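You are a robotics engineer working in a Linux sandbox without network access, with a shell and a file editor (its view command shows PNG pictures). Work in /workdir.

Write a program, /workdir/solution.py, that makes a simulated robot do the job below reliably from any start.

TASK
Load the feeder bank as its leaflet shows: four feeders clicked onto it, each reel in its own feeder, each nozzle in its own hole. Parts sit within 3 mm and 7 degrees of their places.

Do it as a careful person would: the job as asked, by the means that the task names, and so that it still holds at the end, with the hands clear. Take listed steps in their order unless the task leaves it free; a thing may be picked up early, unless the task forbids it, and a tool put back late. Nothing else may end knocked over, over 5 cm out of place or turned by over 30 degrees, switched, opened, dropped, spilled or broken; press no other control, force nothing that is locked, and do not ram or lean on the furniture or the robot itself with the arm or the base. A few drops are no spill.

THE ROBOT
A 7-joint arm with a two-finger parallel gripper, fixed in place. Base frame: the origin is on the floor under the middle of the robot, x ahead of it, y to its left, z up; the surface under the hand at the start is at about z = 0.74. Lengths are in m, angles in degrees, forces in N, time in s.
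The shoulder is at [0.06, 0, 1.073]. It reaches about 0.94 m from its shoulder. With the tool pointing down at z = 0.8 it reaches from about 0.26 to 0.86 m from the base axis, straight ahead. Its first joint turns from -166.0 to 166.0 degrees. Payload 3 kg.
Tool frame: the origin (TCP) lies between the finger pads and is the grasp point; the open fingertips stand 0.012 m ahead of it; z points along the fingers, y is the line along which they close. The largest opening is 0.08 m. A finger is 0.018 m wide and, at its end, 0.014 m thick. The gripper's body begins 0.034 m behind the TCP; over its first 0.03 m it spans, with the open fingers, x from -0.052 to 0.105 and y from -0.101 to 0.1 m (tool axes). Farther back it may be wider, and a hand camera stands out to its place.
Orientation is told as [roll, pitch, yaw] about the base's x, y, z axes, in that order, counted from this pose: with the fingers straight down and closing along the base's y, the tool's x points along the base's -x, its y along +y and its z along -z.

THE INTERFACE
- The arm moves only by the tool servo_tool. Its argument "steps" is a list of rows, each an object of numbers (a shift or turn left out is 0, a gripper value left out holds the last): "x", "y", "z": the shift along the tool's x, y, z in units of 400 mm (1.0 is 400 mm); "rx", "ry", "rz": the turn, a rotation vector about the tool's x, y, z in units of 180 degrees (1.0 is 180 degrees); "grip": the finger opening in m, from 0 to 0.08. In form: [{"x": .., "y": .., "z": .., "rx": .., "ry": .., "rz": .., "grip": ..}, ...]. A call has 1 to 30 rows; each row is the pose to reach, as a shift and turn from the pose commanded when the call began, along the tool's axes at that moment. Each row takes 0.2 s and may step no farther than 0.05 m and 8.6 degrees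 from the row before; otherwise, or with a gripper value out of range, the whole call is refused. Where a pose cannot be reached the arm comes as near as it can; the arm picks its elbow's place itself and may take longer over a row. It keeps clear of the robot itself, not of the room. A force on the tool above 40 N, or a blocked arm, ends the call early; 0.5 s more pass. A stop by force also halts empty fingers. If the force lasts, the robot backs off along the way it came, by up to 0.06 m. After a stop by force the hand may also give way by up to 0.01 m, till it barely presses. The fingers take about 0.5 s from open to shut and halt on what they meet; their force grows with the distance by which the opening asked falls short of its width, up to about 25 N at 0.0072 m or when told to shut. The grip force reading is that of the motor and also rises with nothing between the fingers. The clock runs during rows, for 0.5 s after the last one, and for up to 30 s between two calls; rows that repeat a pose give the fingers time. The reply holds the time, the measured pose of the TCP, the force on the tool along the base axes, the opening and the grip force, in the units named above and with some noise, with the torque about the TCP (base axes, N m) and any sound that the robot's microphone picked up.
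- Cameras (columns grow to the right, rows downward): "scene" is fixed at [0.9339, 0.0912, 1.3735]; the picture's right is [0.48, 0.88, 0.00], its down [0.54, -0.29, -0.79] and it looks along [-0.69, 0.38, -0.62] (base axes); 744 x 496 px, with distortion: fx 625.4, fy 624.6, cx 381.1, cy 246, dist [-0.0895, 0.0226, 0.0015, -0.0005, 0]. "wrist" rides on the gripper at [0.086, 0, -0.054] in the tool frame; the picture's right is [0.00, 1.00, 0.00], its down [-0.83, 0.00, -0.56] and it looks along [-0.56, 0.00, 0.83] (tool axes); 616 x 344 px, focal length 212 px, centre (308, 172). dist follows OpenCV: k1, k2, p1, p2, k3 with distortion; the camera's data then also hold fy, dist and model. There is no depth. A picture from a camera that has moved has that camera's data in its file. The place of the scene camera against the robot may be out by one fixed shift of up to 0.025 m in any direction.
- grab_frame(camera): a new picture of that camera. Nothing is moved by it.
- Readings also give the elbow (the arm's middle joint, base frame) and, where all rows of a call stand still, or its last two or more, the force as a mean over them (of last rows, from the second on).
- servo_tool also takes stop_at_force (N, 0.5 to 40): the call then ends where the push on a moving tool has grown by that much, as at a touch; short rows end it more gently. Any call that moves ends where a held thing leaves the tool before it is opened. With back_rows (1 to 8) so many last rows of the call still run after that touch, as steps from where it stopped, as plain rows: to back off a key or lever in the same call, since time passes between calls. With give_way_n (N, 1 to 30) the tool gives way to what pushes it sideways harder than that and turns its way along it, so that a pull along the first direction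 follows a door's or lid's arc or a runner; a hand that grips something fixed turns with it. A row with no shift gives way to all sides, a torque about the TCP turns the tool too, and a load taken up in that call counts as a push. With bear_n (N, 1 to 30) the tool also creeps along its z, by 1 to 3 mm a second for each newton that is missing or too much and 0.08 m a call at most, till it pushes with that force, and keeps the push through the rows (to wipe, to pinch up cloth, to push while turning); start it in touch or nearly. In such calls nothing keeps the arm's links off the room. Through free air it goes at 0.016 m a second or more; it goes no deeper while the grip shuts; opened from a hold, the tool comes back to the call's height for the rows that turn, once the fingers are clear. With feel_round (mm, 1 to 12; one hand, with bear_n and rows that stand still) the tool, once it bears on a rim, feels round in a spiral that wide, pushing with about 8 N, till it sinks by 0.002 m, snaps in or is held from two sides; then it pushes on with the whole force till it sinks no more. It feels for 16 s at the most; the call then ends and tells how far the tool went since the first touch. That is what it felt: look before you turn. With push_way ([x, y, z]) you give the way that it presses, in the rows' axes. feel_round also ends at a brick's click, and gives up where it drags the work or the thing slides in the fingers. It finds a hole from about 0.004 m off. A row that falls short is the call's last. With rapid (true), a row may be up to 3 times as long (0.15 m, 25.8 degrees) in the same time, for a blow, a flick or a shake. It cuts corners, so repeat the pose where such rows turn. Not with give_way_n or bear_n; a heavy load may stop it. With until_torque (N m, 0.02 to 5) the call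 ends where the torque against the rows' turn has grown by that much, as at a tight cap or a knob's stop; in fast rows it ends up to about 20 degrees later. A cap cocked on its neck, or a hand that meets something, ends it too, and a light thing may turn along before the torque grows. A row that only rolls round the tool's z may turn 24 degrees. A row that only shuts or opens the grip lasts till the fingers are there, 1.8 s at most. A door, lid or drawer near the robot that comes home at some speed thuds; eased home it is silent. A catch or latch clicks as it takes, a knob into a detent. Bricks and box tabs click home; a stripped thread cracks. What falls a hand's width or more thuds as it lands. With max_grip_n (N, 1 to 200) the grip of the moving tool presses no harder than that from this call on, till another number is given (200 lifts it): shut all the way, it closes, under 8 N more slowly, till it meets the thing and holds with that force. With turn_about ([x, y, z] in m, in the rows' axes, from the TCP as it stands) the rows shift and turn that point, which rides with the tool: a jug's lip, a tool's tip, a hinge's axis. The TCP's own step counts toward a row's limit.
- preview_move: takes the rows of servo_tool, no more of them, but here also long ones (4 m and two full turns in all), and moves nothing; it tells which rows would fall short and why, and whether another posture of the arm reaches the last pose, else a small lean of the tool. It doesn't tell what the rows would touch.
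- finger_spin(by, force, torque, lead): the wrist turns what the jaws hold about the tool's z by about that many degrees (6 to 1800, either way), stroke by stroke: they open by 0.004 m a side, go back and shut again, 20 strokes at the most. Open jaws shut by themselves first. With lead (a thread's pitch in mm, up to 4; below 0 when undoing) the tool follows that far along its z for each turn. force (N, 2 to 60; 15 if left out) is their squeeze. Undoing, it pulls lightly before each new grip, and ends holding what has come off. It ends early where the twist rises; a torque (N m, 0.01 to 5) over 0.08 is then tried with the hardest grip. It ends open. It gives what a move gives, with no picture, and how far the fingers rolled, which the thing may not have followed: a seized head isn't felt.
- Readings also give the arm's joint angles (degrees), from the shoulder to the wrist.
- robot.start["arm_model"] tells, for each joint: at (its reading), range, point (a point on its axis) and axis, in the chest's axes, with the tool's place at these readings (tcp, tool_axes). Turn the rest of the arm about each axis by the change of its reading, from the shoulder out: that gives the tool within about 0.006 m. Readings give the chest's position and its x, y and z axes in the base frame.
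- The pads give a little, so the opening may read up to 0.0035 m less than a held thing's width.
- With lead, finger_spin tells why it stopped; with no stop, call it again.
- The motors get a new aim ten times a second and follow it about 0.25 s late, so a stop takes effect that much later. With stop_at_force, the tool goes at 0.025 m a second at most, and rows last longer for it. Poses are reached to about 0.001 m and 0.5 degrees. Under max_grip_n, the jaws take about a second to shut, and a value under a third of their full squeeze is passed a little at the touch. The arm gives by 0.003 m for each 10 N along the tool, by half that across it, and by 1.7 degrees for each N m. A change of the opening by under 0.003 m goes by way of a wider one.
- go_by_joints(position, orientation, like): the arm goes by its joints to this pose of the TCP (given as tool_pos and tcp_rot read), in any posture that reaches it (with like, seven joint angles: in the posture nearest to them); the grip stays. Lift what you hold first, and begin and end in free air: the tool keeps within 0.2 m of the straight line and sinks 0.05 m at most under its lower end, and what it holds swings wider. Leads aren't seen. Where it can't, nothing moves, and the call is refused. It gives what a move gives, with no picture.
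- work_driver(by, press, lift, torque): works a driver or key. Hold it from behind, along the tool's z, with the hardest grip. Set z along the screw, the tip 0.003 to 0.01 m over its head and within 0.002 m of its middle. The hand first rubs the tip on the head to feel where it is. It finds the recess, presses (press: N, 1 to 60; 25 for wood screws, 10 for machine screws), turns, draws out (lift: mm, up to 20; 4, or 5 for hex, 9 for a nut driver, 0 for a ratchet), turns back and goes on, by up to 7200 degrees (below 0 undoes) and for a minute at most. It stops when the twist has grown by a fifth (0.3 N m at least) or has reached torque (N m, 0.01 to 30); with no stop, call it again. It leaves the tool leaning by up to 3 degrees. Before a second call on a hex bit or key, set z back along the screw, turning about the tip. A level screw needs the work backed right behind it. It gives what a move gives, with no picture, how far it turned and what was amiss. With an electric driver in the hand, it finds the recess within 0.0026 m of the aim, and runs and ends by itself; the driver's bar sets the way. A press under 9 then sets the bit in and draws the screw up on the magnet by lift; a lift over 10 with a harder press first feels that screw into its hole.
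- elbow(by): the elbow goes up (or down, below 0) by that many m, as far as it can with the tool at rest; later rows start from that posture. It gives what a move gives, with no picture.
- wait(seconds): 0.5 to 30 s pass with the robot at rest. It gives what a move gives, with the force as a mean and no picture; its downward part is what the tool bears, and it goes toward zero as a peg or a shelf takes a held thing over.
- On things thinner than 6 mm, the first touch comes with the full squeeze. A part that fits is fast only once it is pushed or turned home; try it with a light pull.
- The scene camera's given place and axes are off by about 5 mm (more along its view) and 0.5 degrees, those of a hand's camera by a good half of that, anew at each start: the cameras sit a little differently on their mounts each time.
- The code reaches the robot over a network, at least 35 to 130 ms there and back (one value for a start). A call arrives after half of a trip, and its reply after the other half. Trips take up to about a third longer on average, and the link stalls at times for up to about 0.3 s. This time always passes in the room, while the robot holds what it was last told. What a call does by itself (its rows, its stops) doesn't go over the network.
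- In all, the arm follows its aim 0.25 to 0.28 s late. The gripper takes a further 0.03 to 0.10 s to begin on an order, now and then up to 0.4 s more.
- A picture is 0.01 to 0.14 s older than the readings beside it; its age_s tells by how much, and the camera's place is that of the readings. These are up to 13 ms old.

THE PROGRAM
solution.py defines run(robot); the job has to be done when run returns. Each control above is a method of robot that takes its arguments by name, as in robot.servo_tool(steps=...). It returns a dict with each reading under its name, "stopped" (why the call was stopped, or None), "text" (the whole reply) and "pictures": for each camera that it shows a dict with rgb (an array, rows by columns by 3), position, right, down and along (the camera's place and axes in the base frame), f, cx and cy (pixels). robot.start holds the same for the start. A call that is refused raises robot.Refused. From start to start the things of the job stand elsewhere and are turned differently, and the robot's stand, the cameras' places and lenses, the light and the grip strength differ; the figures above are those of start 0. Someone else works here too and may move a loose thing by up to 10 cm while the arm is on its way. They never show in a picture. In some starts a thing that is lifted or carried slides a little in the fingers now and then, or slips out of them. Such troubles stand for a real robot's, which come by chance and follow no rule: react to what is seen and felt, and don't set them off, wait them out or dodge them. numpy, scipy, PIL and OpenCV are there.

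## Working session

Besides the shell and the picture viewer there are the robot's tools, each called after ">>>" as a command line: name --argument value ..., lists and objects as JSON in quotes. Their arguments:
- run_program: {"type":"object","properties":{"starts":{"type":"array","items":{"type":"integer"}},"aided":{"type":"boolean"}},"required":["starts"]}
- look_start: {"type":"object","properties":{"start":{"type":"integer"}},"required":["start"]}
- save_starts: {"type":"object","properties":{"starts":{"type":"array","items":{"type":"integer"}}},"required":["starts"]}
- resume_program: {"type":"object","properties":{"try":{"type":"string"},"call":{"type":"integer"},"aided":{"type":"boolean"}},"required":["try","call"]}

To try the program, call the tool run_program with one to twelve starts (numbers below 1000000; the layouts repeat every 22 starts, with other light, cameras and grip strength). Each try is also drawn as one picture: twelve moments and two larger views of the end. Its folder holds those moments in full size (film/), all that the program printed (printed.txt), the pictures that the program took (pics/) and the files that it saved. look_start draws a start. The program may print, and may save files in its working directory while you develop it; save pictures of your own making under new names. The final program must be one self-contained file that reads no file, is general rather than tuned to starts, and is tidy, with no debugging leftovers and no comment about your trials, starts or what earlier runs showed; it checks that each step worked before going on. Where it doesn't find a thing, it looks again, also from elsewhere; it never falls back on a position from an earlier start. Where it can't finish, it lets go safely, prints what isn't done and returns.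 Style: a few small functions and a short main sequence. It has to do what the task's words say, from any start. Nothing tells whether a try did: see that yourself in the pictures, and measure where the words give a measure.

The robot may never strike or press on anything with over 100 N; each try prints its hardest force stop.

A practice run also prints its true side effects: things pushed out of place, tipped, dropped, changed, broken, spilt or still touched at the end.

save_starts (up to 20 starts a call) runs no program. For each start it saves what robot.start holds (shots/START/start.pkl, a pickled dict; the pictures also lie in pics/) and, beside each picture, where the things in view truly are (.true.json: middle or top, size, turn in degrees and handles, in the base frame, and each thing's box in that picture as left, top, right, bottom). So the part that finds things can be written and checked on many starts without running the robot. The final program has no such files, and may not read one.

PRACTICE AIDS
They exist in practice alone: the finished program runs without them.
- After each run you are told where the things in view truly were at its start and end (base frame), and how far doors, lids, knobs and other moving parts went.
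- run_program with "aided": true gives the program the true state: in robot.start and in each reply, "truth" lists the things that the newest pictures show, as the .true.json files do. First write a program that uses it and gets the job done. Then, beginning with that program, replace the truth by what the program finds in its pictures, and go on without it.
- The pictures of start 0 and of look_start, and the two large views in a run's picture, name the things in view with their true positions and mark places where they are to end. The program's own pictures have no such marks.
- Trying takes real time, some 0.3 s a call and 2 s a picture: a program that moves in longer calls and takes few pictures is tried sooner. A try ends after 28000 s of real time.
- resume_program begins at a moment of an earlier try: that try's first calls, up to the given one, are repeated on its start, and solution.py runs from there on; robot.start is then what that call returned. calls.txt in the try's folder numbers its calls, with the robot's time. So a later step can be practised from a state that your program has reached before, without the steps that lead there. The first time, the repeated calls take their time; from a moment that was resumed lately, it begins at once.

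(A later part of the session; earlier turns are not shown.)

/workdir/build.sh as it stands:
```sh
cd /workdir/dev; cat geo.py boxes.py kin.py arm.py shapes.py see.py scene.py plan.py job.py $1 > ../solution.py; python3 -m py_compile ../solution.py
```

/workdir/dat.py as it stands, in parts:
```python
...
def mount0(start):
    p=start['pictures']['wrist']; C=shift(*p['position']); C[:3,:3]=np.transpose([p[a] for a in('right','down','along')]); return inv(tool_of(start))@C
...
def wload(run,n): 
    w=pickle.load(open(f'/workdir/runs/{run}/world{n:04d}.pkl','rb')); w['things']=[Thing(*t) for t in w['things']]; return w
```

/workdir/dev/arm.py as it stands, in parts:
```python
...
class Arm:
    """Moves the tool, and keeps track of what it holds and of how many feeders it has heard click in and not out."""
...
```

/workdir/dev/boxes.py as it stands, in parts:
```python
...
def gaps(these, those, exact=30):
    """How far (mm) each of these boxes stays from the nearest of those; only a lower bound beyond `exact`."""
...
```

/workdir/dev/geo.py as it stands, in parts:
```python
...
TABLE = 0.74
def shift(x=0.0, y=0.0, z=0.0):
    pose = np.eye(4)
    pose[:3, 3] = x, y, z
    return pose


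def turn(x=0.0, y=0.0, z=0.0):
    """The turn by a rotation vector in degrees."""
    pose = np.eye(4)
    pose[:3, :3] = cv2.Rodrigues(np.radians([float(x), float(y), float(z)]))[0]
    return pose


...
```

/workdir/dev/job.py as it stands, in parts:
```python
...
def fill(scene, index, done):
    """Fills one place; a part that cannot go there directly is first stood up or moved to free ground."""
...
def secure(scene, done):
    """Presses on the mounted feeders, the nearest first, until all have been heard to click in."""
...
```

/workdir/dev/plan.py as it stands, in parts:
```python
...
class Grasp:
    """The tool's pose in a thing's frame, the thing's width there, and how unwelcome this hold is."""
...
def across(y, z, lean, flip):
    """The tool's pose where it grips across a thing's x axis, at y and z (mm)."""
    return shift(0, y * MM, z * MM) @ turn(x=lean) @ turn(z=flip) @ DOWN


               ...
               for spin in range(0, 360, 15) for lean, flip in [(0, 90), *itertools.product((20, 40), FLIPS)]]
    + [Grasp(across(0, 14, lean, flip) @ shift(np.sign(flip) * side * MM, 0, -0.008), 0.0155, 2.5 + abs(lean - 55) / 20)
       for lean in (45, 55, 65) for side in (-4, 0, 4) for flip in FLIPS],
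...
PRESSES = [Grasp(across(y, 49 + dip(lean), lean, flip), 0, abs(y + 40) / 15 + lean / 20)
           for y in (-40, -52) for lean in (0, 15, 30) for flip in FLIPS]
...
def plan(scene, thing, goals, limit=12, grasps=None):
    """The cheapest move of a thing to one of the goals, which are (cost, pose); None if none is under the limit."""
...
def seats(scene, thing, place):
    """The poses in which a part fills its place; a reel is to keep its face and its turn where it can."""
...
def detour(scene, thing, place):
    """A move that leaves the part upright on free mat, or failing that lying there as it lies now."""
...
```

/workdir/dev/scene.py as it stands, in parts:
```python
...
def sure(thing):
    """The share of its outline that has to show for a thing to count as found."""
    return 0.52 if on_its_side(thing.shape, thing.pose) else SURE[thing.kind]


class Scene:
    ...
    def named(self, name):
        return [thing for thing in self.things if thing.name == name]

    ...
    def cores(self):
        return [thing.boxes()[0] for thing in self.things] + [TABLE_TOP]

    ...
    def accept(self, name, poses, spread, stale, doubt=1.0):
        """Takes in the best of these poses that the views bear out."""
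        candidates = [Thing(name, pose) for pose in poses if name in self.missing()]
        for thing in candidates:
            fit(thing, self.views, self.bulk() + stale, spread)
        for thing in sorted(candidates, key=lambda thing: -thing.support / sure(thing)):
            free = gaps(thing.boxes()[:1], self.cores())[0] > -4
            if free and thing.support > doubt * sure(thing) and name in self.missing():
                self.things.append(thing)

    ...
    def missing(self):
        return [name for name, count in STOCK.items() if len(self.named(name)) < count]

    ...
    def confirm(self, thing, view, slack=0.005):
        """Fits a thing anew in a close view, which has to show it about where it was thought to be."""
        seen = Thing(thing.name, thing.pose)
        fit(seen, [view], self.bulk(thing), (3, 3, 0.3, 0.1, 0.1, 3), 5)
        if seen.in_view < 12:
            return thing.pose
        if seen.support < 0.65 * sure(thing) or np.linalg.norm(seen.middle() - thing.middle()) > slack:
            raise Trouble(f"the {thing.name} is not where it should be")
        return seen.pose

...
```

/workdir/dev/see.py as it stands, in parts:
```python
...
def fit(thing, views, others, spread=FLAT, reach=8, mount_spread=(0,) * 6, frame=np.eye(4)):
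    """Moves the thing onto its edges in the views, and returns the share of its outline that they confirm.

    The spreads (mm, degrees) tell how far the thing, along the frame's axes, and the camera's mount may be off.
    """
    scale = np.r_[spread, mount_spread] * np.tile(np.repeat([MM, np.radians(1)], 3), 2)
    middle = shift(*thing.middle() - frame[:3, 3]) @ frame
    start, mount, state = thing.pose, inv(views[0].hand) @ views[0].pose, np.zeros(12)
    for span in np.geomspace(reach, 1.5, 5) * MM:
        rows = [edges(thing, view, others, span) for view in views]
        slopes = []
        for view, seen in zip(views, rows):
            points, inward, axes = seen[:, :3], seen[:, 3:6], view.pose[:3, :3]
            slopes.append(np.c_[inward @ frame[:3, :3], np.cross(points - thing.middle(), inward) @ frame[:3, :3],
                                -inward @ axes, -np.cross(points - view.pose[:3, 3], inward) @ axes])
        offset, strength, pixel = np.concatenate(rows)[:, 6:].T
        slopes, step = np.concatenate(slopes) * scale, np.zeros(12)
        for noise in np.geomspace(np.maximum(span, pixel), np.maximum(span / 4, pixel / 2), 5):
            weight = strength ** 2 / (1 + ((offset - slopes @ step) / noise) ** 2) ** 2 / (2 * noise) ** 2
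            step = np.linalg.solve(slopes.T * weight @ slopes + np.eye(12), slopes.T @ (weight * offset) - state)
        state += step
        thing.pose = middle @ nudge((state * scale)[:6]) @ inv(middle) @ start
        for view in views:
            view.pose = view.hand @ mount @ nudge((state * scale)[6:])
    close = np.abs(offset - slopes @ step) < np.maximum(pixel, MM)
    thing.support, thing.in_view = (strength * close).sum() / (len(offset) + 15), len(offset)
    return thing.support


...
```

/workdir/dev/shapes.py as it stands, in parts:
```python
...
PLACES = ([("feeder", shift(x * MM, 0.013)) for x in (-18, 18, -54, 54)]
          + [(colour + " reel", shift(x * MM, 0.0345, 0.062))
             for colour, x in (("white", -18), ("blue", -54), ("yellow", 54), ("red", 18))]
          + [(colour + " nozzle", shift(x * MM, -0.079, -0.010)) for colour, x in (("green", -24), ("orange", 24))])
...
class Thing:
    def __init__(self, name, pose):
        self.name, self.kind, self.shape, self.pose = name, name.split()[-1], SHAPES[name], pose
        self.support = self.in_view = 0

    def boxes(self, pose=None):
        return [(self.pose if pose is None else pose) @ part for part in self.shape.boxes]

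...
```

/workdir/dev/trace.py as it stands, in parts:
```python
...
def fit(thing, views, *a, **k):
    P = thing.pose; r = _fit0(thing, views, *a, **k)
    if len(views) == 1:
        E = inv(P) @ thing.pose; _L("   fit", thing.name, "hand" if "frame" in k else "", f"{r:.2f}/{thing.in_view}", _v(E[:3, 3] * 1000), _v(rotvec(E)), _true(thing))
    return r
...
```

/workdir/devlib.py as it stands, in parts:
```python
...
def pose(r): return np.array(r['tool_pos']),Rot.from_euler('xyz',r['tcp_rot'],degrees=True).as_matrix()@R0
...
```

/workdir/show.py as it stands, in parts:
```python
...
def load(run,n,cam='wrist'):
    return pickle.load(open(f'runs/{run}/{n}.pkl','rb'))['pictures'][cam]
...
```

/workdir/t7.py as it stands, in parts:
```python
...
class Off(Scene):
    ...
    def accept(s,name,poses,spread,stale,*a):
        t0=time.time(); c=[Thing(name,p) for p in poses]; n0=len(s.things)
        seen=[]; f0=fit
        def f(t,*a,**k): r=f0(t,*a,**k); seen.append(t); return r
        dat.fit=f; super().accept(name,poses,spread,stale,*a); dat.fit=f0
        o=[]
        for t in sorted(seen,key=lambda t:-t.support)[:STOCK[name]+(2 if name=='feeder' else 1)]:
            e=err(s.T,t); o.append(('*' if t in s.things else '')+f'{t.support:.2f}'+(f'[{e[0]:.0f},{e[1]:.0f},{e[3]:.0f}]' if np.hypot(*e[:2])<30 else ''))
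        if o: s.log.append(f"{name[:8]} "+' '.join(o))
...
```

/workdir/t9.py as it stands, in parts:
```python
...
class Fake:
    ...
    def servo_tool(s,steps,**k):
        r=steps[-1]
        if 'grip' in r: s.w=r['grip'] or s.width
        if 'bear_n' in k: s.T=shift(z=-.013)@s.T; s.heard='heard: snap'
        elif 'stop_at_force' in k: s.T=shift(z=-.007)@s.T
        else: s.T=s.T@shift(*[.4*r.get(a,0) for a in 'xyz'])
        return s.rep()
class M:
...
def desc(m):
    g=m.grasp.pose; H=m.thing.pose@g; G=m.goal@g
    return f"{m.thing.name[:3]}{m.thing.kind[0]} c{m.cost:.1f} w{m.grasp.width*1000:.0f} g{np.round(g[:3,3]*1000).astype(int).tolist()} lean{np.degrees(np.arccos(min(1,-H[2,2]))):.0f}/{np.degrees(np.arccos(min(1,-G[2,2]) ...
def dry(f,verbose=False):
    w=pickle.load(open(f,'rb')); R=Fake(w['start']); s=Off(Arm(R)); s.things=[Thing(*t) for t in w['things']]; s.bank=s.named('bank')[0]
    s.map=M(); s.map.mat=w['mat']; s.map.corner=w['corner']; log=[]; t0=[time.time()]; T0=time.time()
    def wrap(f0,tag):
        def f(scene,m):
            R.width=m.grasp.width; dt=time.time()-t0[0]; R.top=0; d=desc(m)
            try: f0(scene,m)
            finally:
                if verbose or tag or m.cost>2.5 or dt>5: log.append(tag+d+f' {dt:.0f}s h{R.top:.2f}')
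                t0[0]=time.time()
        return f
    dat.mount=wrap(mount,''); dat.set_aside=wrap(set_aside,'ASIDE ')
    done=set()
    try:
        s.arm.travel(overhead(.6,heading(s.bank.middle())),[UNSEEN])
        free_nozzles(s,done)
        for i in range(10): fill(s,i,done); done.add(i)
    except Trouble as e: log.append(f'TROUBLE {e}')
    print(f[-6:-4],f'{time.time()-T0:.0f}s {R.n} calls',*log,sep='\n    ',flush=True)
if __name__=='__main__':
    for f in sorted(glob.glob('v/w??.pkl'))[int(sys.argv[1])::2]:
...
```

View /workdir/v/a.png

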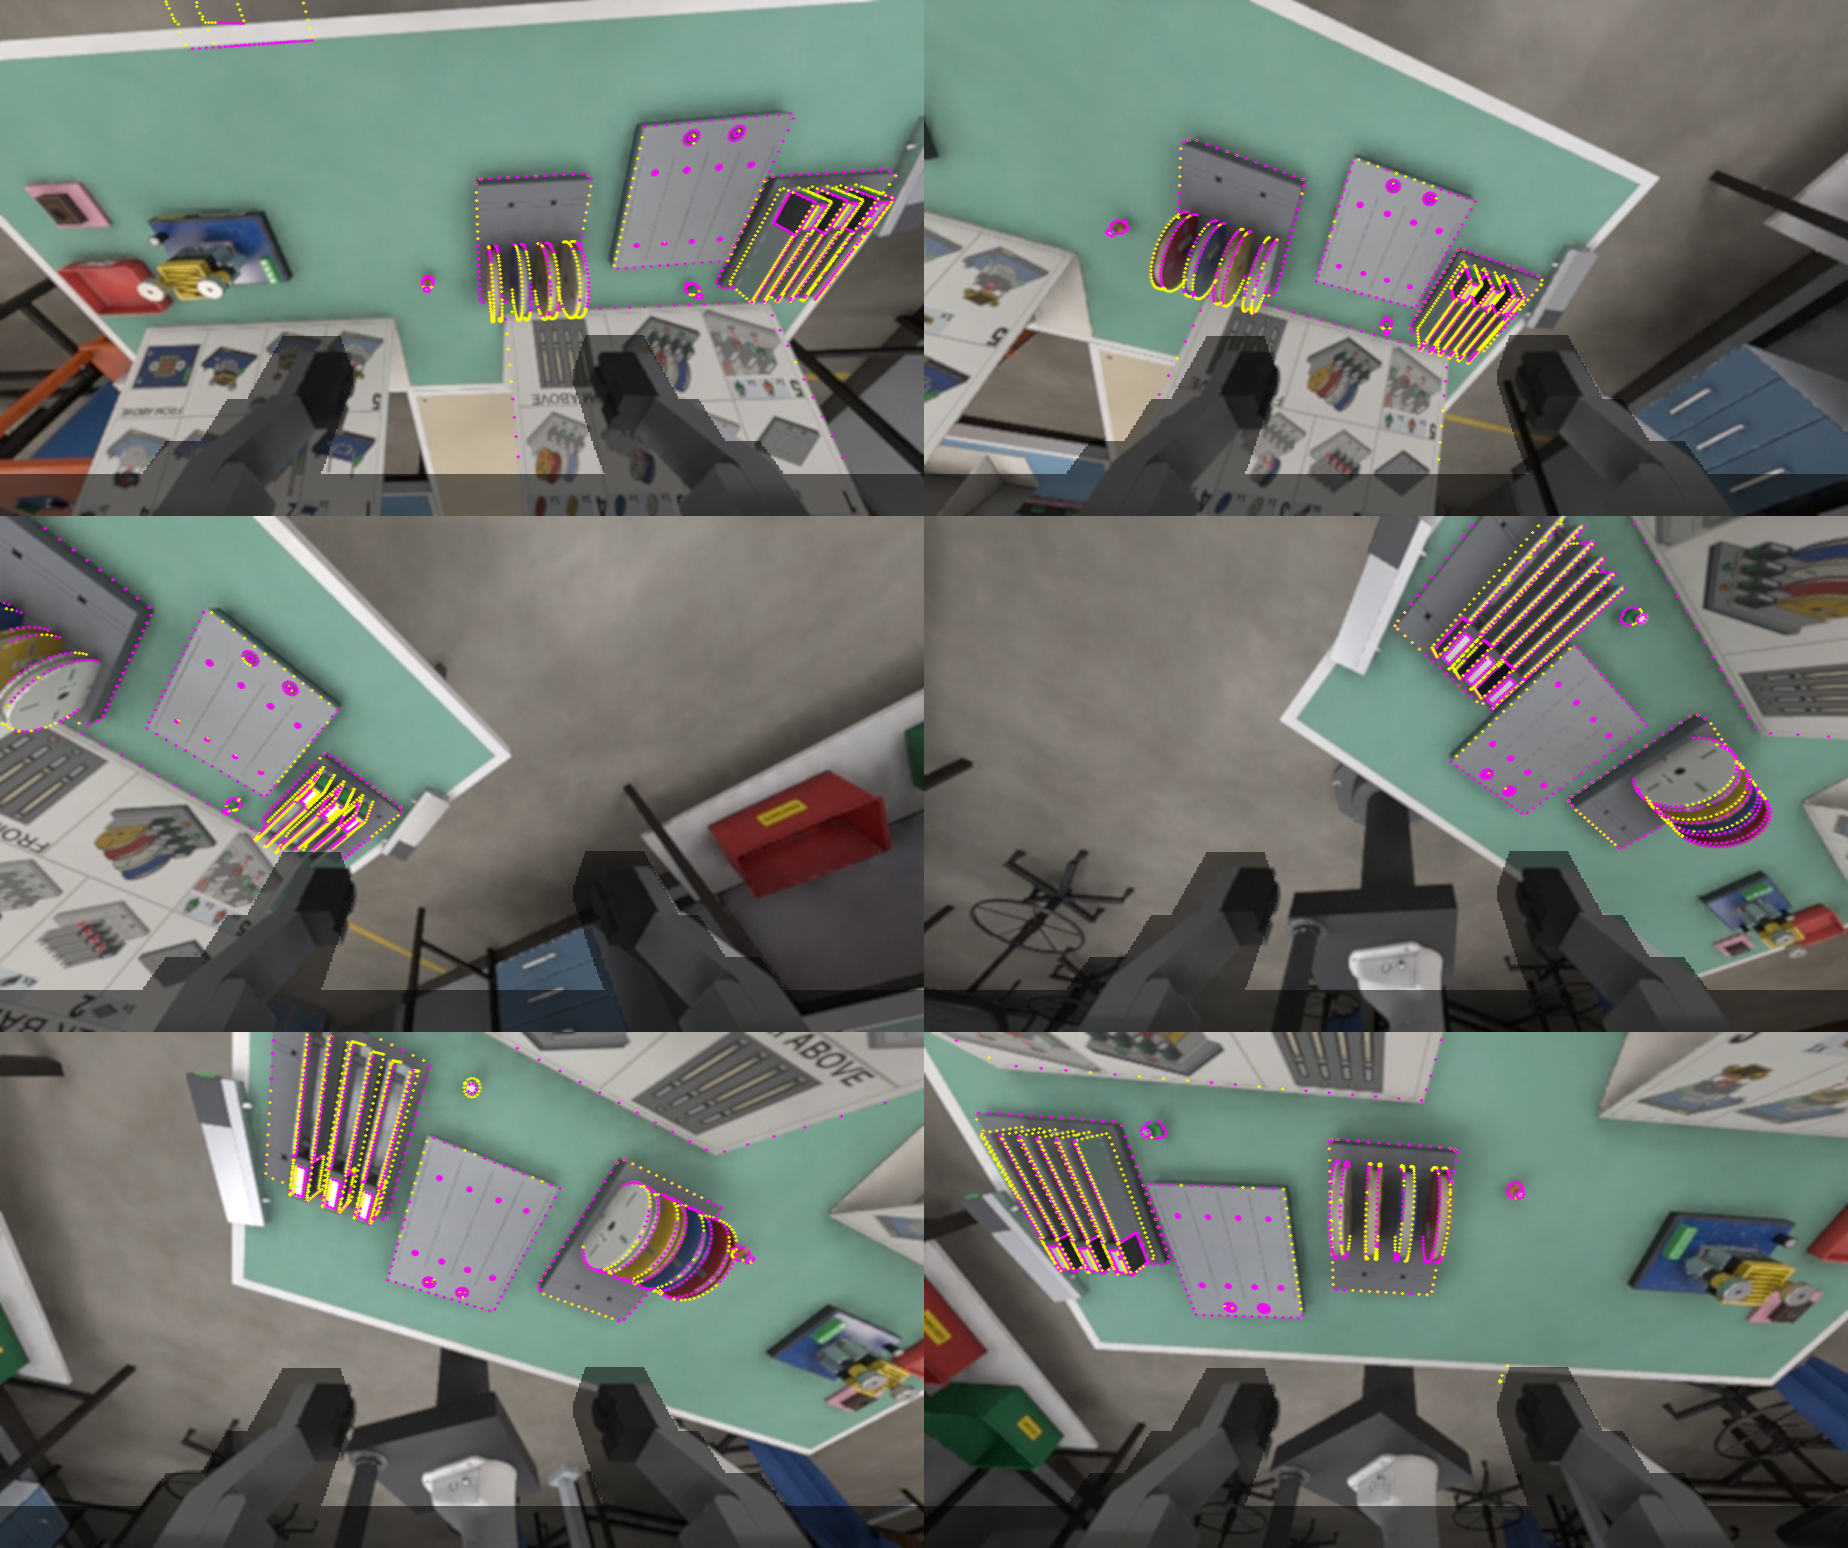

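```bash
cd /workdir; python3 - <<'E'
s=open('dev/see.py').read()
s=s.replace('''    thing.support, thing.in_view = (strength * close).sum() / (len(offset) + 15), len(offset)
''','''    thing.support = (strength * close).sum() / (len(offset) + 15)
    thing.sightings = sum(len(seen) >= 12 for seen in rows)
''')
open('dev/see.py','w').write(s)
s=open('dev/shapes.py').read()
s=s.replace("self.support = self.in_view = 0","self.support = self.sightings = 0")
open('dev/shapes.py','w').write(s)
s=open('dev/scene.py').read()
s=s.replace("if seen.in_view < 12:","if not seen.sightings:")
s=s.replace("if free and thing.support > doubt * sure(thing) and name in self.missing():","if free and thing.sightings > 1 and thing.support > doubt * sure(thing) and name in self.missing():")
open('dev/scene.py','w').write(s)
s=open('dev/trace.py').read()
s=s.replace("{thing.in_view}","{thing.sightings}")
open('dev/trace.py','w').write(s)
s=open('t9.py').read()
s=s.replace('''        if 'bear_n' in k: s.T=shift(z=-.013)@s.T; s.heard='heard: snap'
        elif 'stop_at_force' in k: s.T=shift(z=-.007)@s.T
''','''        if 'stop_at_force' in k: s.T=shift(z=-{3:.004,14:.004,18:.003}[k['stop_at_force']])@s.T
''')
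s=s.replace('''        for i in range(10): fill(s,i,done); done.add(i)
''','''        for i in range(10): fill(s,i,done); done.add(i)
        log.append('press '+' '.join((lambda m:'none' if m is None else f'{m.cost:.1f}')(plan(s,t,[(0,t.pose)],grasps=PRESSES)) for t in s.named('feeder')))
        s.arm.clicks=0; secure(s,done)
''')
open('t9.py','w').write(s)
E
export OMP_NUM_THREADS=1; python3 t7.py 0 40; (python3 t9.py 0 > /tmp/a0.txt 2>&1 &  python3 t9.py 1 > /tmp/a1.txt 2>&1; wait); cat /tmp/a0.txt /tmp/a1.txt
```

```text
A feeder was pressed home but not heard to click.
22
    16s 403 calls
    ASIDE oran c2.7 w8 g[0,0,34] lean0/0 7s h0.84
    feef c2.7 w18 g[0,-45,41] lean0/0 1s h0.90
    press 3.4 3.5 3.4 3.6
A feeder was pressed home but not heard to click.
24
    39s 530 calls
    ASIDE gren c2.8 w8 g[0,0,34] lean1/0 6s h0.95
    ASIDE oran c6.9 w8 g[0,-3,36] lean20/20 10s h0.92
    ASIDE feef c5.4 w45 g[-8,-36,22] lean30/60 9s h0.90
    feef c2.6 w18 g[0,-25,41] lean60/30 1s h0.95
    feef c3.4 w18 g[0,-45,41] lean0/0 3s h0.90
    yelr c4.4 w11 g[0,-29,29] lean45/45 0s h0.99
    gren c4.6 w8 g[0,0,34] lean0/0 2s h0.94
    oran c3.7 w8 g[0,0,34] lean0/0 2s h0.94
    press 3.0 3.0 3.0 3.0
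A feeder was pressed home but not heard to click.
29
    21s 428 calls
    ASIDE feef c4.5 w45 g[-12,-36,22] lean18/72 12s h1.02
    press 3.5 3.4 3.8 3.6
A feeder was pressed home but not heard to click.
31
    25s 457 calls
    ASIDE feef c10.0 w45 g[-15,62,22] lean8/5 8s h1.02
    ASIDE feef c8.5 w45 g[-8,10,22] lean18/72 7s h0.87
    press 3.3 3.3 3.3 3.3
A feeder was pressed home but not heard to click.
38
    18s 424 calls
    ASIDE feef c3.6 w45 g[-8,-36,22] lean18/72 9s h0.95
    press 3.4 3.3 3.3 3.3
A feeder was pressed home but not heard to click.
42
    16s 429 calls
    ASIDE feef c5.8 w45 g[13,-67,22] lean29/60 8s h1.02
    press 3.3 3.3 3.4 3.3
A feeder was pressed home but not heard to click.
23
    42s 496 calls
    ASIDE feef c7.0 w45 g[-12,35,22] lean15/15 15s h0.85
    ASIDE feef c5.0 w45 g[-8,-36,22] lean18/72 12s h0.93
    ASIDE feef c4.3 w45 g[-8,-36,22] lean30/60 5s h0.91
    feef c2.9 w18 g[0,15,45] lean15/15 1s h0.90
    press 3.3 3.6 3.4 3.4
A feeder was pressed home but not heard to click.
27
    35s 424 calls
    ASIDE feef c4.9 w45 g[-12,-36,22] lean18/72 22s h0.90
    feef c3.1 w18 g[0,15,45] lean15/15 1s h0.90
    oran c3.7 w8 g[3,5,37] lean40/40 3s h0.90
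    press 3.3 3.4 3.3 3.3
arm:42: UserWarning: Gimbal lock detected. Setting third angle to zero since it is not possible to uniquely determine all angles.
arm:42: UserWarning: Gimbal lock detected. Setting third angle to zero since it is not possible to uniquely determine all angles.
arm:42: UserWarning: Gimbal lock detected. Setting third angle to zero since it is not possible to uniquely determine all angles.
arm:42: UserWarning: Gimbal lock detected. Setting third angle to zero since it is not possible to uniquely determine all angles.
arm:42: UserWarning: Gimbal lock detected. Setting third angle to zero since it is not possible to uniquely determine all angles.
arm:42: UserWarning: Gimbal lock detected. Setting third angle to zero since it is not possible to uniquely determine all angles.
arm:42: UserWarning: Gimbal lock detected. Setting third angle to zero since it is not possible to uniquely determine all angles.
arm:42: UserWarning: Gimbal lock detected. Setting third angle to zero since it is not possible to uniquely determine all angles.
arm:42: UserWarning: Gimbal lock detected. Setting third angle to zero since it is not possible to uniquely determine all angles.
arm:42: UserWarning: Gimbal lock detected. Setting third angle to zero since it is not possible to uniquely determine all angles.
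arm:78: UserWarning: Gimbal lock detected. Setting third angle to zero since it is not possible to uniquely determine all angles.
arm:60: UserWarning: Gimbal lock detected. Setting third angle to zero since it is not possible to uniquely determine all angles.
arm:42: UserWarning: Gimbal lock detected. Setting third angle to zero since it is not possible to uniquely determine all angles.
arm:42: UserWarning: Gimbal lock detected. Setting third angle to zero since it is not possible to uniquely determine all angles.
A feeder was pressed home but not heard to click.
30
    47s 456 calls
    feef c0.0 w18 g[0,-5,41] lean0/0 10s h0.86
    feef c1.3 w18 g[0,-5,41] lean0/0 7s h0.90
    feef c0.4 w18 g[0,-5,41] lean0/0 7s h0.90
    ASIDE feef c4.5 w45 g[-7,-67,22] lean16/15 8s h0.88
    ASIDE feef c3.3 w45 g[-8,-36,22] lean18/72 7s h0.90
    feef c2.5 w18 g[0,-45,41] lean90/0 1s h0.99
    press 3.2 3.2 3.2 3.2
A feeder was pressed home but not heard to click.
33
    15s 412 calls
    ASIDE feef c4.2 w45 g[-8,-36,22] lean30/60 8s h0.90
    feef c3.1 w18 g[0,15,45] lean15/15 1s h0.90
    press 3.3 3.3 3.3 3.3
A feeder was pressed home but not heard to click.
40
    24s 466 calls
    ASIDE gren c3.1 w8 g[0,0,34] lean1/0 5s h0.98
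    ASIDE feef c2.2 w45 g[-8,-36,22] lean61/60 8s h0.90
    press 3.6 3.4 3.8 3.5
A feeder was pressed home but not heard to click.
43
    15s 418 calls
    ASIDE feef c3.3 w45 g[-8,-36,22] lean30/60 7s h0.90
    feef c4.0 w18 g[0,-45,41] lean15/15 3s h0.90
    feef c3.4 w18 g[0,-45,41] lean15/15 1s h0.90
    press 3.3 3.3 3.3 3.3
```

```bash
cd /workdir; export OMP_NUM_THREADS=1; python3 t7.py 1 40; cat > t19.py <<'E'
from t9 import *
w=wload('014_start3',716); d=pickle.load(open('v/w22.pkl','rb'))
w['start']['pictures']=d['start']['pictures']
R=Fake(w['start']); s=Off(Arm(R)); s.mount=mount0(d['start']); s.things=w['things']; s.bank=s.named('bank')[0]
s.map=M(); s.map.mat=w['mat']; s.map.corner=w['corner']
for t in s.things: print(t.name,t.pose[:3,3]*1000,t.pose[2,:3])
for t in s.things:
    if t.kind=='nozzle' and t.pose[2,2]<.9:
        for yaw in (0,90,180,270):
            t.pose=shift(*t.pose[:2,3],TABLE)@turn(z=yaw)@t.shape.rests[1]
            t0=time.time(); place=dict(PLACES)[t.name]
            m=plan(s,t,seats(s,t,place)); print(yaw,m and desc(m),time.time()-t0)
            m=detour(s,t,place); print('  detour',m and desc(m),m and m.goal[2,:3],time.time()-t0)
E
python3 t19.py; sh build.sh trace.py
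```

```text
start40 69s  [] 
    leaflet *0.76[1,2,-0] 0.54 | bank *0.85 | feeder s *0.55[-1,-0,0] 0.55[-1,-0,0] | reel sta *0.54[-0,0,0] 0.54[-0,0,0] | feeder *0.45[1,-1,-1] *0.41[0,-2,-0] *0.41[1,-1,-0] 0.29[1,2,-1] 0.28[1,3,-1] 0.26[1,1,-1] | feeder 0.67[20,-2,-6] *0.52 0.38 0.38 0.35 0.32 | white re *0.60[-1,0,1] 0.16 | blue ree *0.39[-2,1,1] 0.29[9,1,2] | yellow r *0.51[-1,1,1] 0.38[10,0,-0] | red reel *0.45[-2,2,1] 0.30[-12,0,0] | green no 0.04 | green no *0.70[-0,0,-4] 0.69[-0,0,85] | orange n 0.03 | orange n *0.75[1,1,-45] 0.75[1,1,45]
bank [625.72  28.18 761.92] [0. 0. 1.]
leaflet [721.57 132.8  740.98] [-0. -0.  1.]
feeder stand [440.77 134.25 752.8 ] [0. 0. 1.]
reel stand [753.8  -92.49 762.92] [ 0. -0.  1.]
feeder [673.48  -0.54 761.89] [ 0. -0.  1.]
feeder [647.79  24.6  761.9 ] [0. 0. 1.]
feeder [622.17  49.94 761.96] [ 0. -0.  1.]
feeder [596.58  75.09 761.88] [0. 0. 1.]
white reel [637.83  63.95 823.9 ] [0. 0. 1.]
blue reel [610.53  88.69 823.77] [0. 0. 1.]
yellow reel [688.11  13.89 823.91] [0. 0. 1.]
red reel [661.65  38.07 823.81] [0. 0. 1.]
green nozzle [ 622.6  -143.34  749.43] [-0.    1.   -0.03]
orange nozzle [795.56  23.22 740.14] [ 0.03 -0.01  1.  ]
0 None 0.18445205688476562
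  detour None None 3.8625364303588867
90 None 0.18288421630859375
  detour None None 4.0276196002960205
180 None 0.1908435821533203
  detour None None 4.204404354095459
270 None 0.21396994590759277
  detour None None 4.666512966156006
```

```bash
cd /workdir; export OMP_NUM_THREADS=1; python3 - <<'E'
s=open('dev/see.py').read()
s=s.replace('''    thing.support = (strength * close).sum() / (len(offset) + 15)
    thing.sightings = sum(len(seen) >= 12 for seen in rows)
''','''    thing.support, thing.in_view = (strength * close).sum() / (len(offset) + 15), len(offset)
''')
open('dev/see.py','w').write(s)
s=open('dev/shapes.py').read()
s=s.replace("self.support = self.sightings = 0","self.support = self.in_view = 0")
open('dev/shapes.py','w').write(s)
s=open('dev/scene.py').read()
s=s.replace("if not seen.sightings:","if seen.in_view < 12:")
s=s.replace('''            free = gaps(thing.boxes()[:1], self.cores())[0] > -4
            if free and thing.sightings > 1 and thing.support > doubt * sure(thing) and name in self.missing():''',
'''            shown = thing.support > doubt * sure(thing) and thing.in_view > 20 * len(thing.shape.marks)
            if shown and gaps(thing.boxes()[:1], self.cores())[0] > -4 and name in self.missing():''')
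open('dev/scene.py','w').write(s)
s=open('dev/trace.py').read()
s=s.replace("{thing.sightings}","{thing.in_view}")
open('dev/trace.py','w').write(s)
s=open('dev/plan.py').read()
s=s.replace("Grasp(across(0, 14, lean, flip) @","Grasp(across(0, 14, -lean, flip) @")
open('dev/plan.py','w').write(s)
s=open('t7.py').read()
s=s.replace("f'{t.support:.2f}'+","f'{t.support:.2f}/{t.in_view}'+")
open('t7.py','w').write(s)
E
(python3 t7.py 1 40 27 > /tmp/a0.txt 2>&1 & python3 t19.py | tail -8; wait; cat /tmp/a0.txt)
```

```text
0 None 0.3051183223724365
  detour gren c7.5 w16 g[0,9,14] lean41/41 [ 0.    0.96 -0.28] 5.300852060317993
90 None 0.11226487159729004
  detour None None 2.453493595123291
180 None 0.12115621566772461
  detour None None 2.507544755935669
270 None 0.1315748691558838
  detour None None 4.552170753479004
start27 63s MISSING ['orange nozzle'] 
    leaflet *0.65/189[2,1,1] 0.58/149 | bank *0.87/1199 | feeder s *0.58/758[0,-0,0] 0.58/758[0,-0,0] | reel sta *0.57/724[0,0,1] 0.57/724[0,0,1] | feeder *0.47/2154[1,-2,-0] *0.43/2124[1,-1,-0] *0.43/1847[1,-1,-0] 0.32/2119[-0,0,2] 0.32/2137[0,-0,2] 0.29/1888[2,0,1] | feeder *0.66/947[11,17,53] 0.44/923 0.38/991 0.32/503 0.32/502 0.30/487 | white re *0.65/488[1,-1,-1] 0.13/446 | blue ree *0.63/390[0,-1,0] 0.23/394[-12,-0,1] | yellow r *0.66/401[1,-0,-1] 0.31/389[15,-1,4] | red reel *0.63/230[0,1,-0] 0.34/279[-11,1,0] | green no 0.03/179 | green no *0.78/200[-0,0,-74] 0.78/205[-0,0,-29] | orange n 0.04/183 | orange n 0.44/27[-2,-2,-4] 0.43/27[-2,-2,-4] | orange n 0.27/54 0.27/54
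start40 69s  [] 
    leaflet *0.76/143[1,2,-0] 0.54/120 | bank *0.85/1372 | feeder s *0.55/814[-1,-0,0] 0.55/814[-1,-0,0] | reel sta *0.54/812[-0,0,0] 0.54/812[-0,0,0] | feeder *0.45/2318[1,-1,-1] *0.41/2197[0,-2,-0] *0.41/2027[1,-1,-0] 0.29/2124[1,2,-1] 0.28/2256[1,3,-1] 0.26/1921[1,1,-1] | feeder *0.67/1394[20,-2,-6] 0.52/97 0.38/1395 0.38/1577 0.35/592 0.32/594 | white re *0.60/514[-1,0,1] 0.16/431 | blue ree *0.39/445[-2,1,1] 0.29/435[9,1,2] | yellow r *0.51/447[-1,1,1] 0.38/449[10,0,-0] | red reel *0.45/387[-2,2,1] 0.30/382[-12,0,0] | green no 0.04/212 | green no *0.70/201[-0,0,-4] 0.69/205[-0,0,85] | orange n 0.03/210 | orange n *0.75/117[1,1,-45] 0.75/117[1,1,45]
```

```bash
cd /workdir; sh build.sh trace.py
```

```text
(no output)
```

>>> run_program --starts '[44,45,46,47,48,49,50,51]' --aided true

```text
start 44: the program ran to its end; ended at 671 s after 529 calls; force stops 0; side effects: none; picture: runs/019_start44/film.png
truly, at the start (base frame, m): feeder bank middle [0.365, 0.507, 0.751], turned 0.0 degrees; mini reel middle [0.594, 0.543, 0.793], turned 8.0 degrees; mini reel middle [0.527, 0.534, 0.793], turned 8.0 degrees; mini reel middle [0.628, 0.547, 0.793], turned 8.0 degrees; mini reel middle [0.561, 0.538, 0.793], turned 8.0 degrees; placer nozzle middle [0.603, 0.408, 0.756], turned 84.0 degrees; placer nozzle middle [0.326, 0.628, 0.756], turned 79.0 degrees; tape feeder middle [0.148, 0.395, 0.772], turned -1.0 degrees; tape feeder middle [0.182, 0.394, 0.772], turned -1.0 degrees; tape feeder middle [0.216, 0.394, 0.772], turned -1.0 degrees; tape feeder middle [0.25, 0.393, 0.772], turned -1.0 degrees; feeder stand middle [0.199, 0.394, 0.746], turned -1.0 degrees
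truly, at the end (base frame, m): feeder bank middle [0.365, 0.506, 0.751], turned 0.0 degrees; mini reel middle [0.311, 0.54, 0.824], turned 0.0 degrees; mini reel middle [0.347, 0.54, 0.824], turned 0.0 degrees; mini reel middle [0.383, 0.54, 0.824], turned 0.0 degrees; mini reel middle [0.419, 0.54, 0.824], turned 0.0 degrees; placer nozzle middle [0.341, 0.427, 0.768], turned 99.0 degrees; placer nozzle middle [0.397, 0.374, 0.748], turned 163.0 degrees; tape feeder middle [0.419, 0.519, 0.781], turned 0.0 degrees; tape feeder middle [0.383, 0.519, 0.781], turned 0.0 degrees; tape feeder middle [0.311, 0.519, 0.781], turned 0.0 degrees; tape feeder middle [0.347, 0.519, 0.781], turned 0.0 degrees; feeder stand middle [0.199, 0.394, 0.746], turned -1.0 degrees; reel stand middle [0.582, 0.509, 0.751], turned 8.0 degrees; feeder bank leaflet middle [0.365, 0.749, 0.873], turned 0.0 degrees
Looking again: the orange nozzle is not between the fingers.
Looking again: a pose is out of reach.
Looking again: the hand cannot be raised.
Looking again: the hand cannot be raised.
Looking again: the way is blocked.
Looking again: the way is blocked.
Looking again: the way is blocked.
Not in place: orange nozzle.

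start 45: the program ran to its end; ended at 356 s after 213 calls; force stops 0; side effects: none; picture: runs/019_start45/film.png
truly, at the start (base frame, m): feeder bank middle [0.612, 0.143, 0.751], turned -42.0 degrees; mini reel middle [0.77, -0.011, 0.793], turned -39.0 degrees; mini reel middle [0.717, 0.031, 0.793], turned -39.0 degrees; mini reel middle [0.797, -0.033, 0.793], turned -39.0 degrees; mini reel middle [0.744, 0.01, 0.793], turned -39.0 degrees; placer nozzle middle [0.859, 0.04, 0.756], turned -168.0 degrees; placer nozzle middle [0.578, -0.054, 0.756], turned 102.0 degrees; tape feeder middle [0.429, 0.314, 0.772], turned -45.0 degrees; tape feeder middle [0.363, 0.16, 0.749], turned -143.0 degrees; tape feeder middle [0.477, 0.266, 0.772], turned -45.0 degrees; tape feeder middle [0.502, 0.03, 0.749], turned -117.0 degrees; reel stand middle [0.738, -0.025, 0.751], turned -39.0 degrees; feeder stand middle [0.465, 0.278, 0.746], turned -45.0 degrees; feeder bank leaflet middle [0.752, 0.307, 0.873], turned -45.0 degrees
truly, at the end (base frame, m): feeder bank middle [0.612, 0.143, 0.751], turned -42.0 degrees; mini reel middle [0.77, -0.011, 0.793], turned -39.0 degrees; mini reel middle [0.717, 0.031, 0.793], turned -39.0 degrees; mini reel middle [0.797, -0.033, 0.793], turned -39.0 degrees; mini reel middle [0.744, 0.01, 0.793], turned -39.0 degrees; placer nozzle middle [0.859, 0.04, 0.756], turned -168.0 degrees; placer nozzle middle [0.578, -0.054, 0.756], turned 102.0 degrees; tape feeder middle [0.429, 0.314, 0.772], turned -45.0 degrees; tape feeder middle [0.362, 0.16, 0.749], turned -143.0 degrees; tape feeder middle [0.477, 0.266, 0.772], turned -45.0 degrees; tape feeder middle [0.608, 0.165, 0.781], turned -43.0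 degrees; feeder stand middle [0.465, 0.278, 0.746], turned -45.0 degrees; reel stand middle [0.738, -0.025, 0.751], turned -39.0 degrees; feeder bank leaflet middle [0.752, 0.307, 0.873], turned -45.0 degrees
Looking again: the fingers have not closed on the feeder.
Looking again: the fingers have not closed on the feeder.
Looking again: the fingers have not closed on the feeder.
Not in place: feeder, feeder, feeder, white reel, blue reel, yellow reel, red reel, green nozzle, orange nozzle.

start 46: the program ran to its end; ended at 724 s after 511 calls; force stops 0; side effects: none; picture: runs/019_start46/film.png
truly, at the start (base frame, m): feeder bank middle [0.38, 0.504, 0.751], turned 178.0 degrees; mini reel middle [0.572, 0.466, 0.793], turned -2.0 degrees; mini reel middle [0.504, 0.469, 0.793], turned -2.0 degrees; mini reel middle [0.606, 0.465, 0.793], turned -2.0 degrees; mini reel middle [0.538, 0.468, 0.793], turned -2.0 degrees; placer nozzle middle [0.271, 0.481, 0.756], turned 18.0 degrees; placer nozzle middle [0.68, 0.559, 0.756], turned -74.0 degrees; tape feeder middle [0.124, 0.544, 0.772], turned -5.0 degrees; tape feeder middle [0.208, 0.341, 0.749], turned -64.0 degrees; tape feeder middle [0.192, 0.538, 0.772], turned -5.0 degrees; tape feeder middle [0.225, 0.535, 0.772], turned -5.0 degrees; reel stand middle [0.554, 0.436, 0.751], turned -2.0 degrees; feeder stand middle [0.175, 0.539, 0.746], turned -5.0 degrees
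truly, at the end (base frame, m): feeder bank middle [0.38, 0.504, 0.751], turned 178.0 degrees; mini reel middle [0.572, 0.466, 0.793], turned -2.0 degrees; mini reel middle [0.504, 0.469, 0.793], turned -2.0 degrees; mini reel middle [0.606, 0.465, 0.793], turned -2.0 degrees; mini reel middle [0.538, 0.468, 0.793], turned -2.0 degrees; placer nozzle middle [0.456, 0.311, 0.748], turned 91.0 degrees; tape feeder middle [0.124, 0.548, 0.78], turned -5.0 degrees; tape feeder middle [0.398, 0.491, 0.781], turned 178.0 degrees; tape feeder middle [0.192, 0.538, 0.772], turned -5.0 degrees; tape feeder middle [0.225, 0.535, 0.772], turned -5.0 degrees; reel stand middle [0.554, 0.436, 0.751], turned -2.0 degrees; feeder stand middle [0.175, 0.539, 0.746], turned -5.0 degrees
Looking again: the feeder does not go in.
Looking again: the orange nozzle is not where it should be.
Looking again: the orange nozzle is not where it should be.
Looking again: the orange nozzle is not where it should be.
Not in place: feeder, feeder, feeder, white reel, blue reel, yellow reel, red reel, green nozzle, orange nozzle.

start 47: the program ran to its end; ended at 529 s after 476 calls; force stops 0; side effects: none; picture: runs/019_start47/film.png
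truly, at the start (base frame, m): feeder bank middle [0.627, 0.027, 0.751], turned -44.0 degrees; mini reel middle [0.787, -0.083, 0.793], turned -45.0 degrees; mini reel middle [0.739, -0.035, 0.793], turned -45.0 degrees; mini reel middle [0.811, -0.107, 0.793], turned -45.0 degrees; mini reel middle [0.763, -0.059, 0.793], turned -45.0 degrees; placer nozzle middle [0.64, -0.166, 0.756], turned 99.0 degrees; placer nozzle middle [0.794, 0.023, 0.756], turned 112.0 degrees; tape feeder middle [0.406, 0.173, 0.772], turned -50.0 degrees; tape feeder middle [0.428, 0.147, 0.772], turned -50.0 degrees; tape feeder middle [0.45, 0.121, 0.772], turned -50.0 degrees; tape feeder middle [0.472, 0.095, 0.772], turned -50.0 degrees; feeder stand middle [0.439, 0.134, 0.746], turned -50.0 degrees
truly, at the end (base frame, m): feeder bank middle [0.626, 0.028, 0.751], turned -44.0 degrees; mini reel middle [0.611, 0.089, 0.824], turned -44.0 degrees; mini reel middle [0.637, 0.064, 0.824], turned -44.0 degrees; mini reel middle [0.663, 0.038, 0.824], turned -44.0 degrees; mini reel middle [0.689, 0.014, 0.824], turned -44.0 degrees; placer nozzle middle [0.555, -0.012, 0.768], turned -172.0 degrees; placer nozzle middle [0.589, -0.046, 0.768], turned 128.0 degrees; tape feeder middle [0.674, -0.001, 0.781], turned -44.0 degrees; tape feeder middle [0.597, 0.075, 0.781], turned -44.0 degrees; tape feeder middle [0.623, 0.05, 0.781], turned -44.0 degrees; tape feeder middle [0.648, 0.024, 0.781], turned -44.0 degrees; reel stand middle [0.753, -0.093, 0.751], turned -45.0 degrees
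The bank is loaded.

start 48: the program ran to its end; ended at 634 s after 518 calls; force stops 0; side effects: none; picture: runs/019_start48/film.png
truly, at the start (base frame, m): feeder bank middle [0.403, 0.452, 0.751], turned 127.0 degrees; mini reel middle [0.61, 0.377, 0.793], turned -45.0 degrees; mini reel middle [0.562, 0.425, 0.793], turned -45.0 degrees; mini reel middle [0.634, 0.353, 0.793], turned -45.0 degrees; mini reel middle [0.586, 0.401, 0.793], turned -45.0 degrees; placer nozzle middle [0.559, 0.227, 0.756], turned -5.0 degrees; placer nozzle middle [0.692, 0.367, 0.756], turned 140.0 degrees; tape feeder middle [0.278, 0.675, 0.772], turned -43.0 degrees; tape feeder middle [0.303, 0.652, 0.772], turned -43.0 degrees; tape feeder middle [0.327, 0.628, 0.772], turned -43.0 degrees; tape feeder middle [0.352, 0.605, 0.772], turned -43.0 degrees; feeder stand middle [0.315, 0.64, 0.746], turned -43.0 degrees; reel stand middle [0.576, 0.367, 0.751], turned -45.0 degrees; feeder bank leaflet middle [0.621, 0.623, 0.873], turned -43.0 degrees
truly, at the end (base frame, m): feeder bank middle [0.403, 0.451, 0.751], turned 127.0 degrees; mini reel middle [0.407, 0.386, 0.824], turned -53.0 degrees; mini reel middle [0.385, 0.415, 0.824], turned -53.0 degrees; mini reel middle [0.363, 0.444, 0.824], turned -53.0 degrees; mini reel middle [0.342, 0.472, 0.824], turned -53.0 degrees; placer nozzle middle [0.481, 0.48, 0.768], turned -145.0 degrees; placer nozzle middle [0.452, 0.518, 0.768], turned -123.0 degrees; tape feeder middle [0.36, 0.487, 0.781], turned 127.0 degrees; tape feeder middle [0.426, 0.4, 0.781], turned 127.0 degrees; tape feeder middle [0.382, 0.458, 0.781], turned 127.0 degrees; tape feeder middle [0.404, 0.429, 0.781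], turned 127.0 degrees; reel stand middle [0.576, 0.367, 0.751], turned -45.0 degrees; feeder bank leaflet middle [0.621, 0.623, 0.873], turned -43.0 degrees; thumb nut middle [0.841, 0.086, 0.83], turned -45.0 degrees
A feeder was pressed home but not heard to click.
A feeder was pressed home but not heard to click.
The bank is loaded.

start 49: the program ran to its end; ended at 895 s after 639 calls; force stops 0; side effects: none; picture: runs/019_start49/film.png
truly, at the start (base frame, m): feeder bank middle [0.461, 0.489, 0.751], turned -2.0 degrees; mini reel middle [0.666, 0.471, 0.793], turned -4.0 degrees; mini reel middle [0.598, 0.475, 0.793], turned -4.0 degrees; mini reel middle [0.7, 0.468, 0.793], turned -4.0 degrees; mini reel middle [0.632, 0.473, 0.793], turned -4.0 degrees; placer nozzle middle [0.556, 0.305, 0.756], turned -151.0 degrees; placer nozzle middle [0.766, 0.497, 0.756], turned 139.0 degrees; tape feeder middle [0.194, 0.306, 0.749], turned -56.0 degrees; tape feeder middle [0.265, 0.476, 0.772], turned 0.0 degrees; tape feeder middle [0.299, 0.476, 0.772], turned 0.0 degrees; tape feeder middle [0.333, 0.477, 0.772], turned 0.0 degrees; feeder stand middle [0.282, 0.476, 0.746], turned 0.0 degrees
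truly, at the end (base frame, m): feeder bank middle [0.462, 0.489, 0.751], turned -2.0 degrees; mini reel middle [0.408, 0.524, 0.824], turned -2.0 degrees; mini reel middle [0.444, 0.523, 0.824], turned -1.0 degrees; mini reel middle [0.48, 0.522, 0.824], turned -2.0 degrees; mini reel middle [0.516, 0.521, 0.824], turned -2.0 degrees; placer nozzle middle [0.435, 0.411, 0.768], turned 164.0 degrees; placer nozzle middle [0.483, 0.41, 0.768], turned 140.0 degrees; tape feeder middle [0.444, 0.503, 0.781], turned -1.0 degrees; tape feeder middle [0.48, 0.502, 0.781], turned -2.0 degrees; tape feeder middle [0.408, 0.504, 0.781], turned -2.0 degrees; tape feeder middle [0.516, 0.501, 0.781], turned -2.0 degrees; reel stand middle [0.647, 0.44, 0.751], turned -4.0 degrees
Looking again: the feeder is not between the fingers.
A feeder was pressed home but not heard to click.
Looking again: no orange nozzle can be taken to its place.
The bank is loaded.

start 50: the program ran to its end; ended at 862 s after 617 calls; force stops 0; side effects: none; picture: runs/019_start50/film.png
truly, at the start (base frame, m): feeder bank middle [0.366, 0.469, 0.751], turned 8.0 degrees; mini reel middle [0.568, 0.563, 0.793], turned -4.0 degrees; mini reel middle [0.5, 0.567, 0.793], turned -4.0 degrees; mini reel middle [0.602, 0.56, 0.793], turned -4.0 degrees; mini reel middle [0.534, 0.565, 0.793], turned -4.0 degrees; placer nozzle middle [0.348, 0.624, 0.756], turned -71.0 degrees; placer nozzle middle [0.481, 0.408, 0.756], turned 177.0 degrees; tape feeder middle [0.111, 0.539, 0.772], turned 2.0 degrees; tape feeder middle [0.145, 0.54, 0.772], turned 2.0 degrees; tape feeder middle [0.179, 0.541, 0.772], turned 2.0 degrees; tape feeder middle [0.213, 0.542, 0.772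], turned 2.0 degrees; feeder stand middle [0.162, 0.54, 0.746], turned 2.0 degrees
truly, at the end (base frame, m): feeder bank middle [0.366, 0.469, 0.751], turned 9.0 degrees; mini reel middle [0.308, 0.493, 0.824], turned 9.0 degrees; mini reel middle [0.343, 0.499, 0.824], turned 8.0 degrees; mini reel middle [0.379, 0.504, 0.824], turned 9.0 degrees; mini reel middle [0.415, 0.511, 0.824], turned 8.0 degrees; placer nozzle middle [0.354, 0.387, 0.768], turned 135.0 degrees; placer nozzle middle [0.402, 0.394, 0.768], turned 112.0 degrees; tape feeder middle [0.382, 0.484, 0.781], turned 9.0 degrees; tape feeder middle [0.346, 0.479, 0.781], turned 8.0 degrees; tape feeder middle [0.311, 0.473, 0.781], turned 9.0 degrees; tape feeder middle [0.418, 0.489, 0.781], turned 8.0 degrees; reel stand middle [0.549, 0.533, 0.751], turned -4.0 degrees
Looking again: the feeder does not go in.
A feeder was pressed home but not heard to click.
Looking again: no feeder can be taken to its place.
The bank is loaded.

start 51: the program ran to its end; ended at 570 s after 513 calls; force stops 0; side effects: none; picture: runs/019_start51/film.png
truly, at the start (base frame, m): feeder bank middle [0.384, 0.494, 0.751], turned -38.0 degrees; mini reel middle [0.5, 0.292, 0.793], turned -51.0 degrees; mini reel middle [0.458, 0.345, 0.793], turned -51.0 degrees; mini reel middle [0.521, 0.265, 0.793], turned -51.0 degrees; mini reel middle [0.479, 0.318, 0.793], turned -51.0 degrees; placer nozzle middle [0.227, 0.463, 0.756], turned -125.0 degrees; placer nozzle middle [0.636, 0.358, 0.756], turned 59.0 degrees; tape feeder middle [0.24, 0.676, 0.772], turned -49.0 degrees; tape feeder middle [0.084, 0.57, 0.749], turned 165.0 degrees; tape feeder middle [0.285, 0.625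, 0.772], turned -49.0 degrees; tape feeder middle [0.307, 0.599, 0.772], turned -49.0 degrees; reel stand middle [0.465, 0.285, 0.751], turned -51.0 degrees; feeder bank leaflet middle [0.54, 0.66, 0.873], turned -45.0 degrees; feeder stand middle [0.274, 0.637, 0.746], turned -49.0 degrees
truly, at the end (base frame, m): feeder bank middle [0.384, 0.493, 0.751], turned -38.0 degrees; mini reel middle [0.362, 0.553, 0.824], turned -38.0 degrees; mini reel middle [0.39, 0.531, 0.824], turned -38.0 degrees; mini reel middle [0.419, 0.508, 0.824], turned -38.0 degrees; mini reel middle [0.447, 0.487, 0.824], turned -38.0 degrees; placer nozzle middle [0.317, 0.446, 0.768], turned -89.0 degrees; placer nozzle middle [0.355, 0.416, 0.768], turned 66.0 degrees; tape feeder middle [0.407, 0.492, 0.781], turned -38.0 degrees; tape feeder middle [0.378, 0.515, 0.781], turned -38.0 degrees; tape feeder middle [0.35, 0.537, 0.781], turned -38.0 degrees; tape feeder middle [0.435, 0.47, 0.781], turned -38.0 degrees; feeder bank leaflet middle [0.54, 0.66, 0.873], turned -45.0 degrees; reel stand middle [0.465, 0.285, 0.751], turned -51.0 degrees; thumb nut middle [0.77, 0.086, 0.83], turned -45.0 degrees
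The bank is loaded.
```

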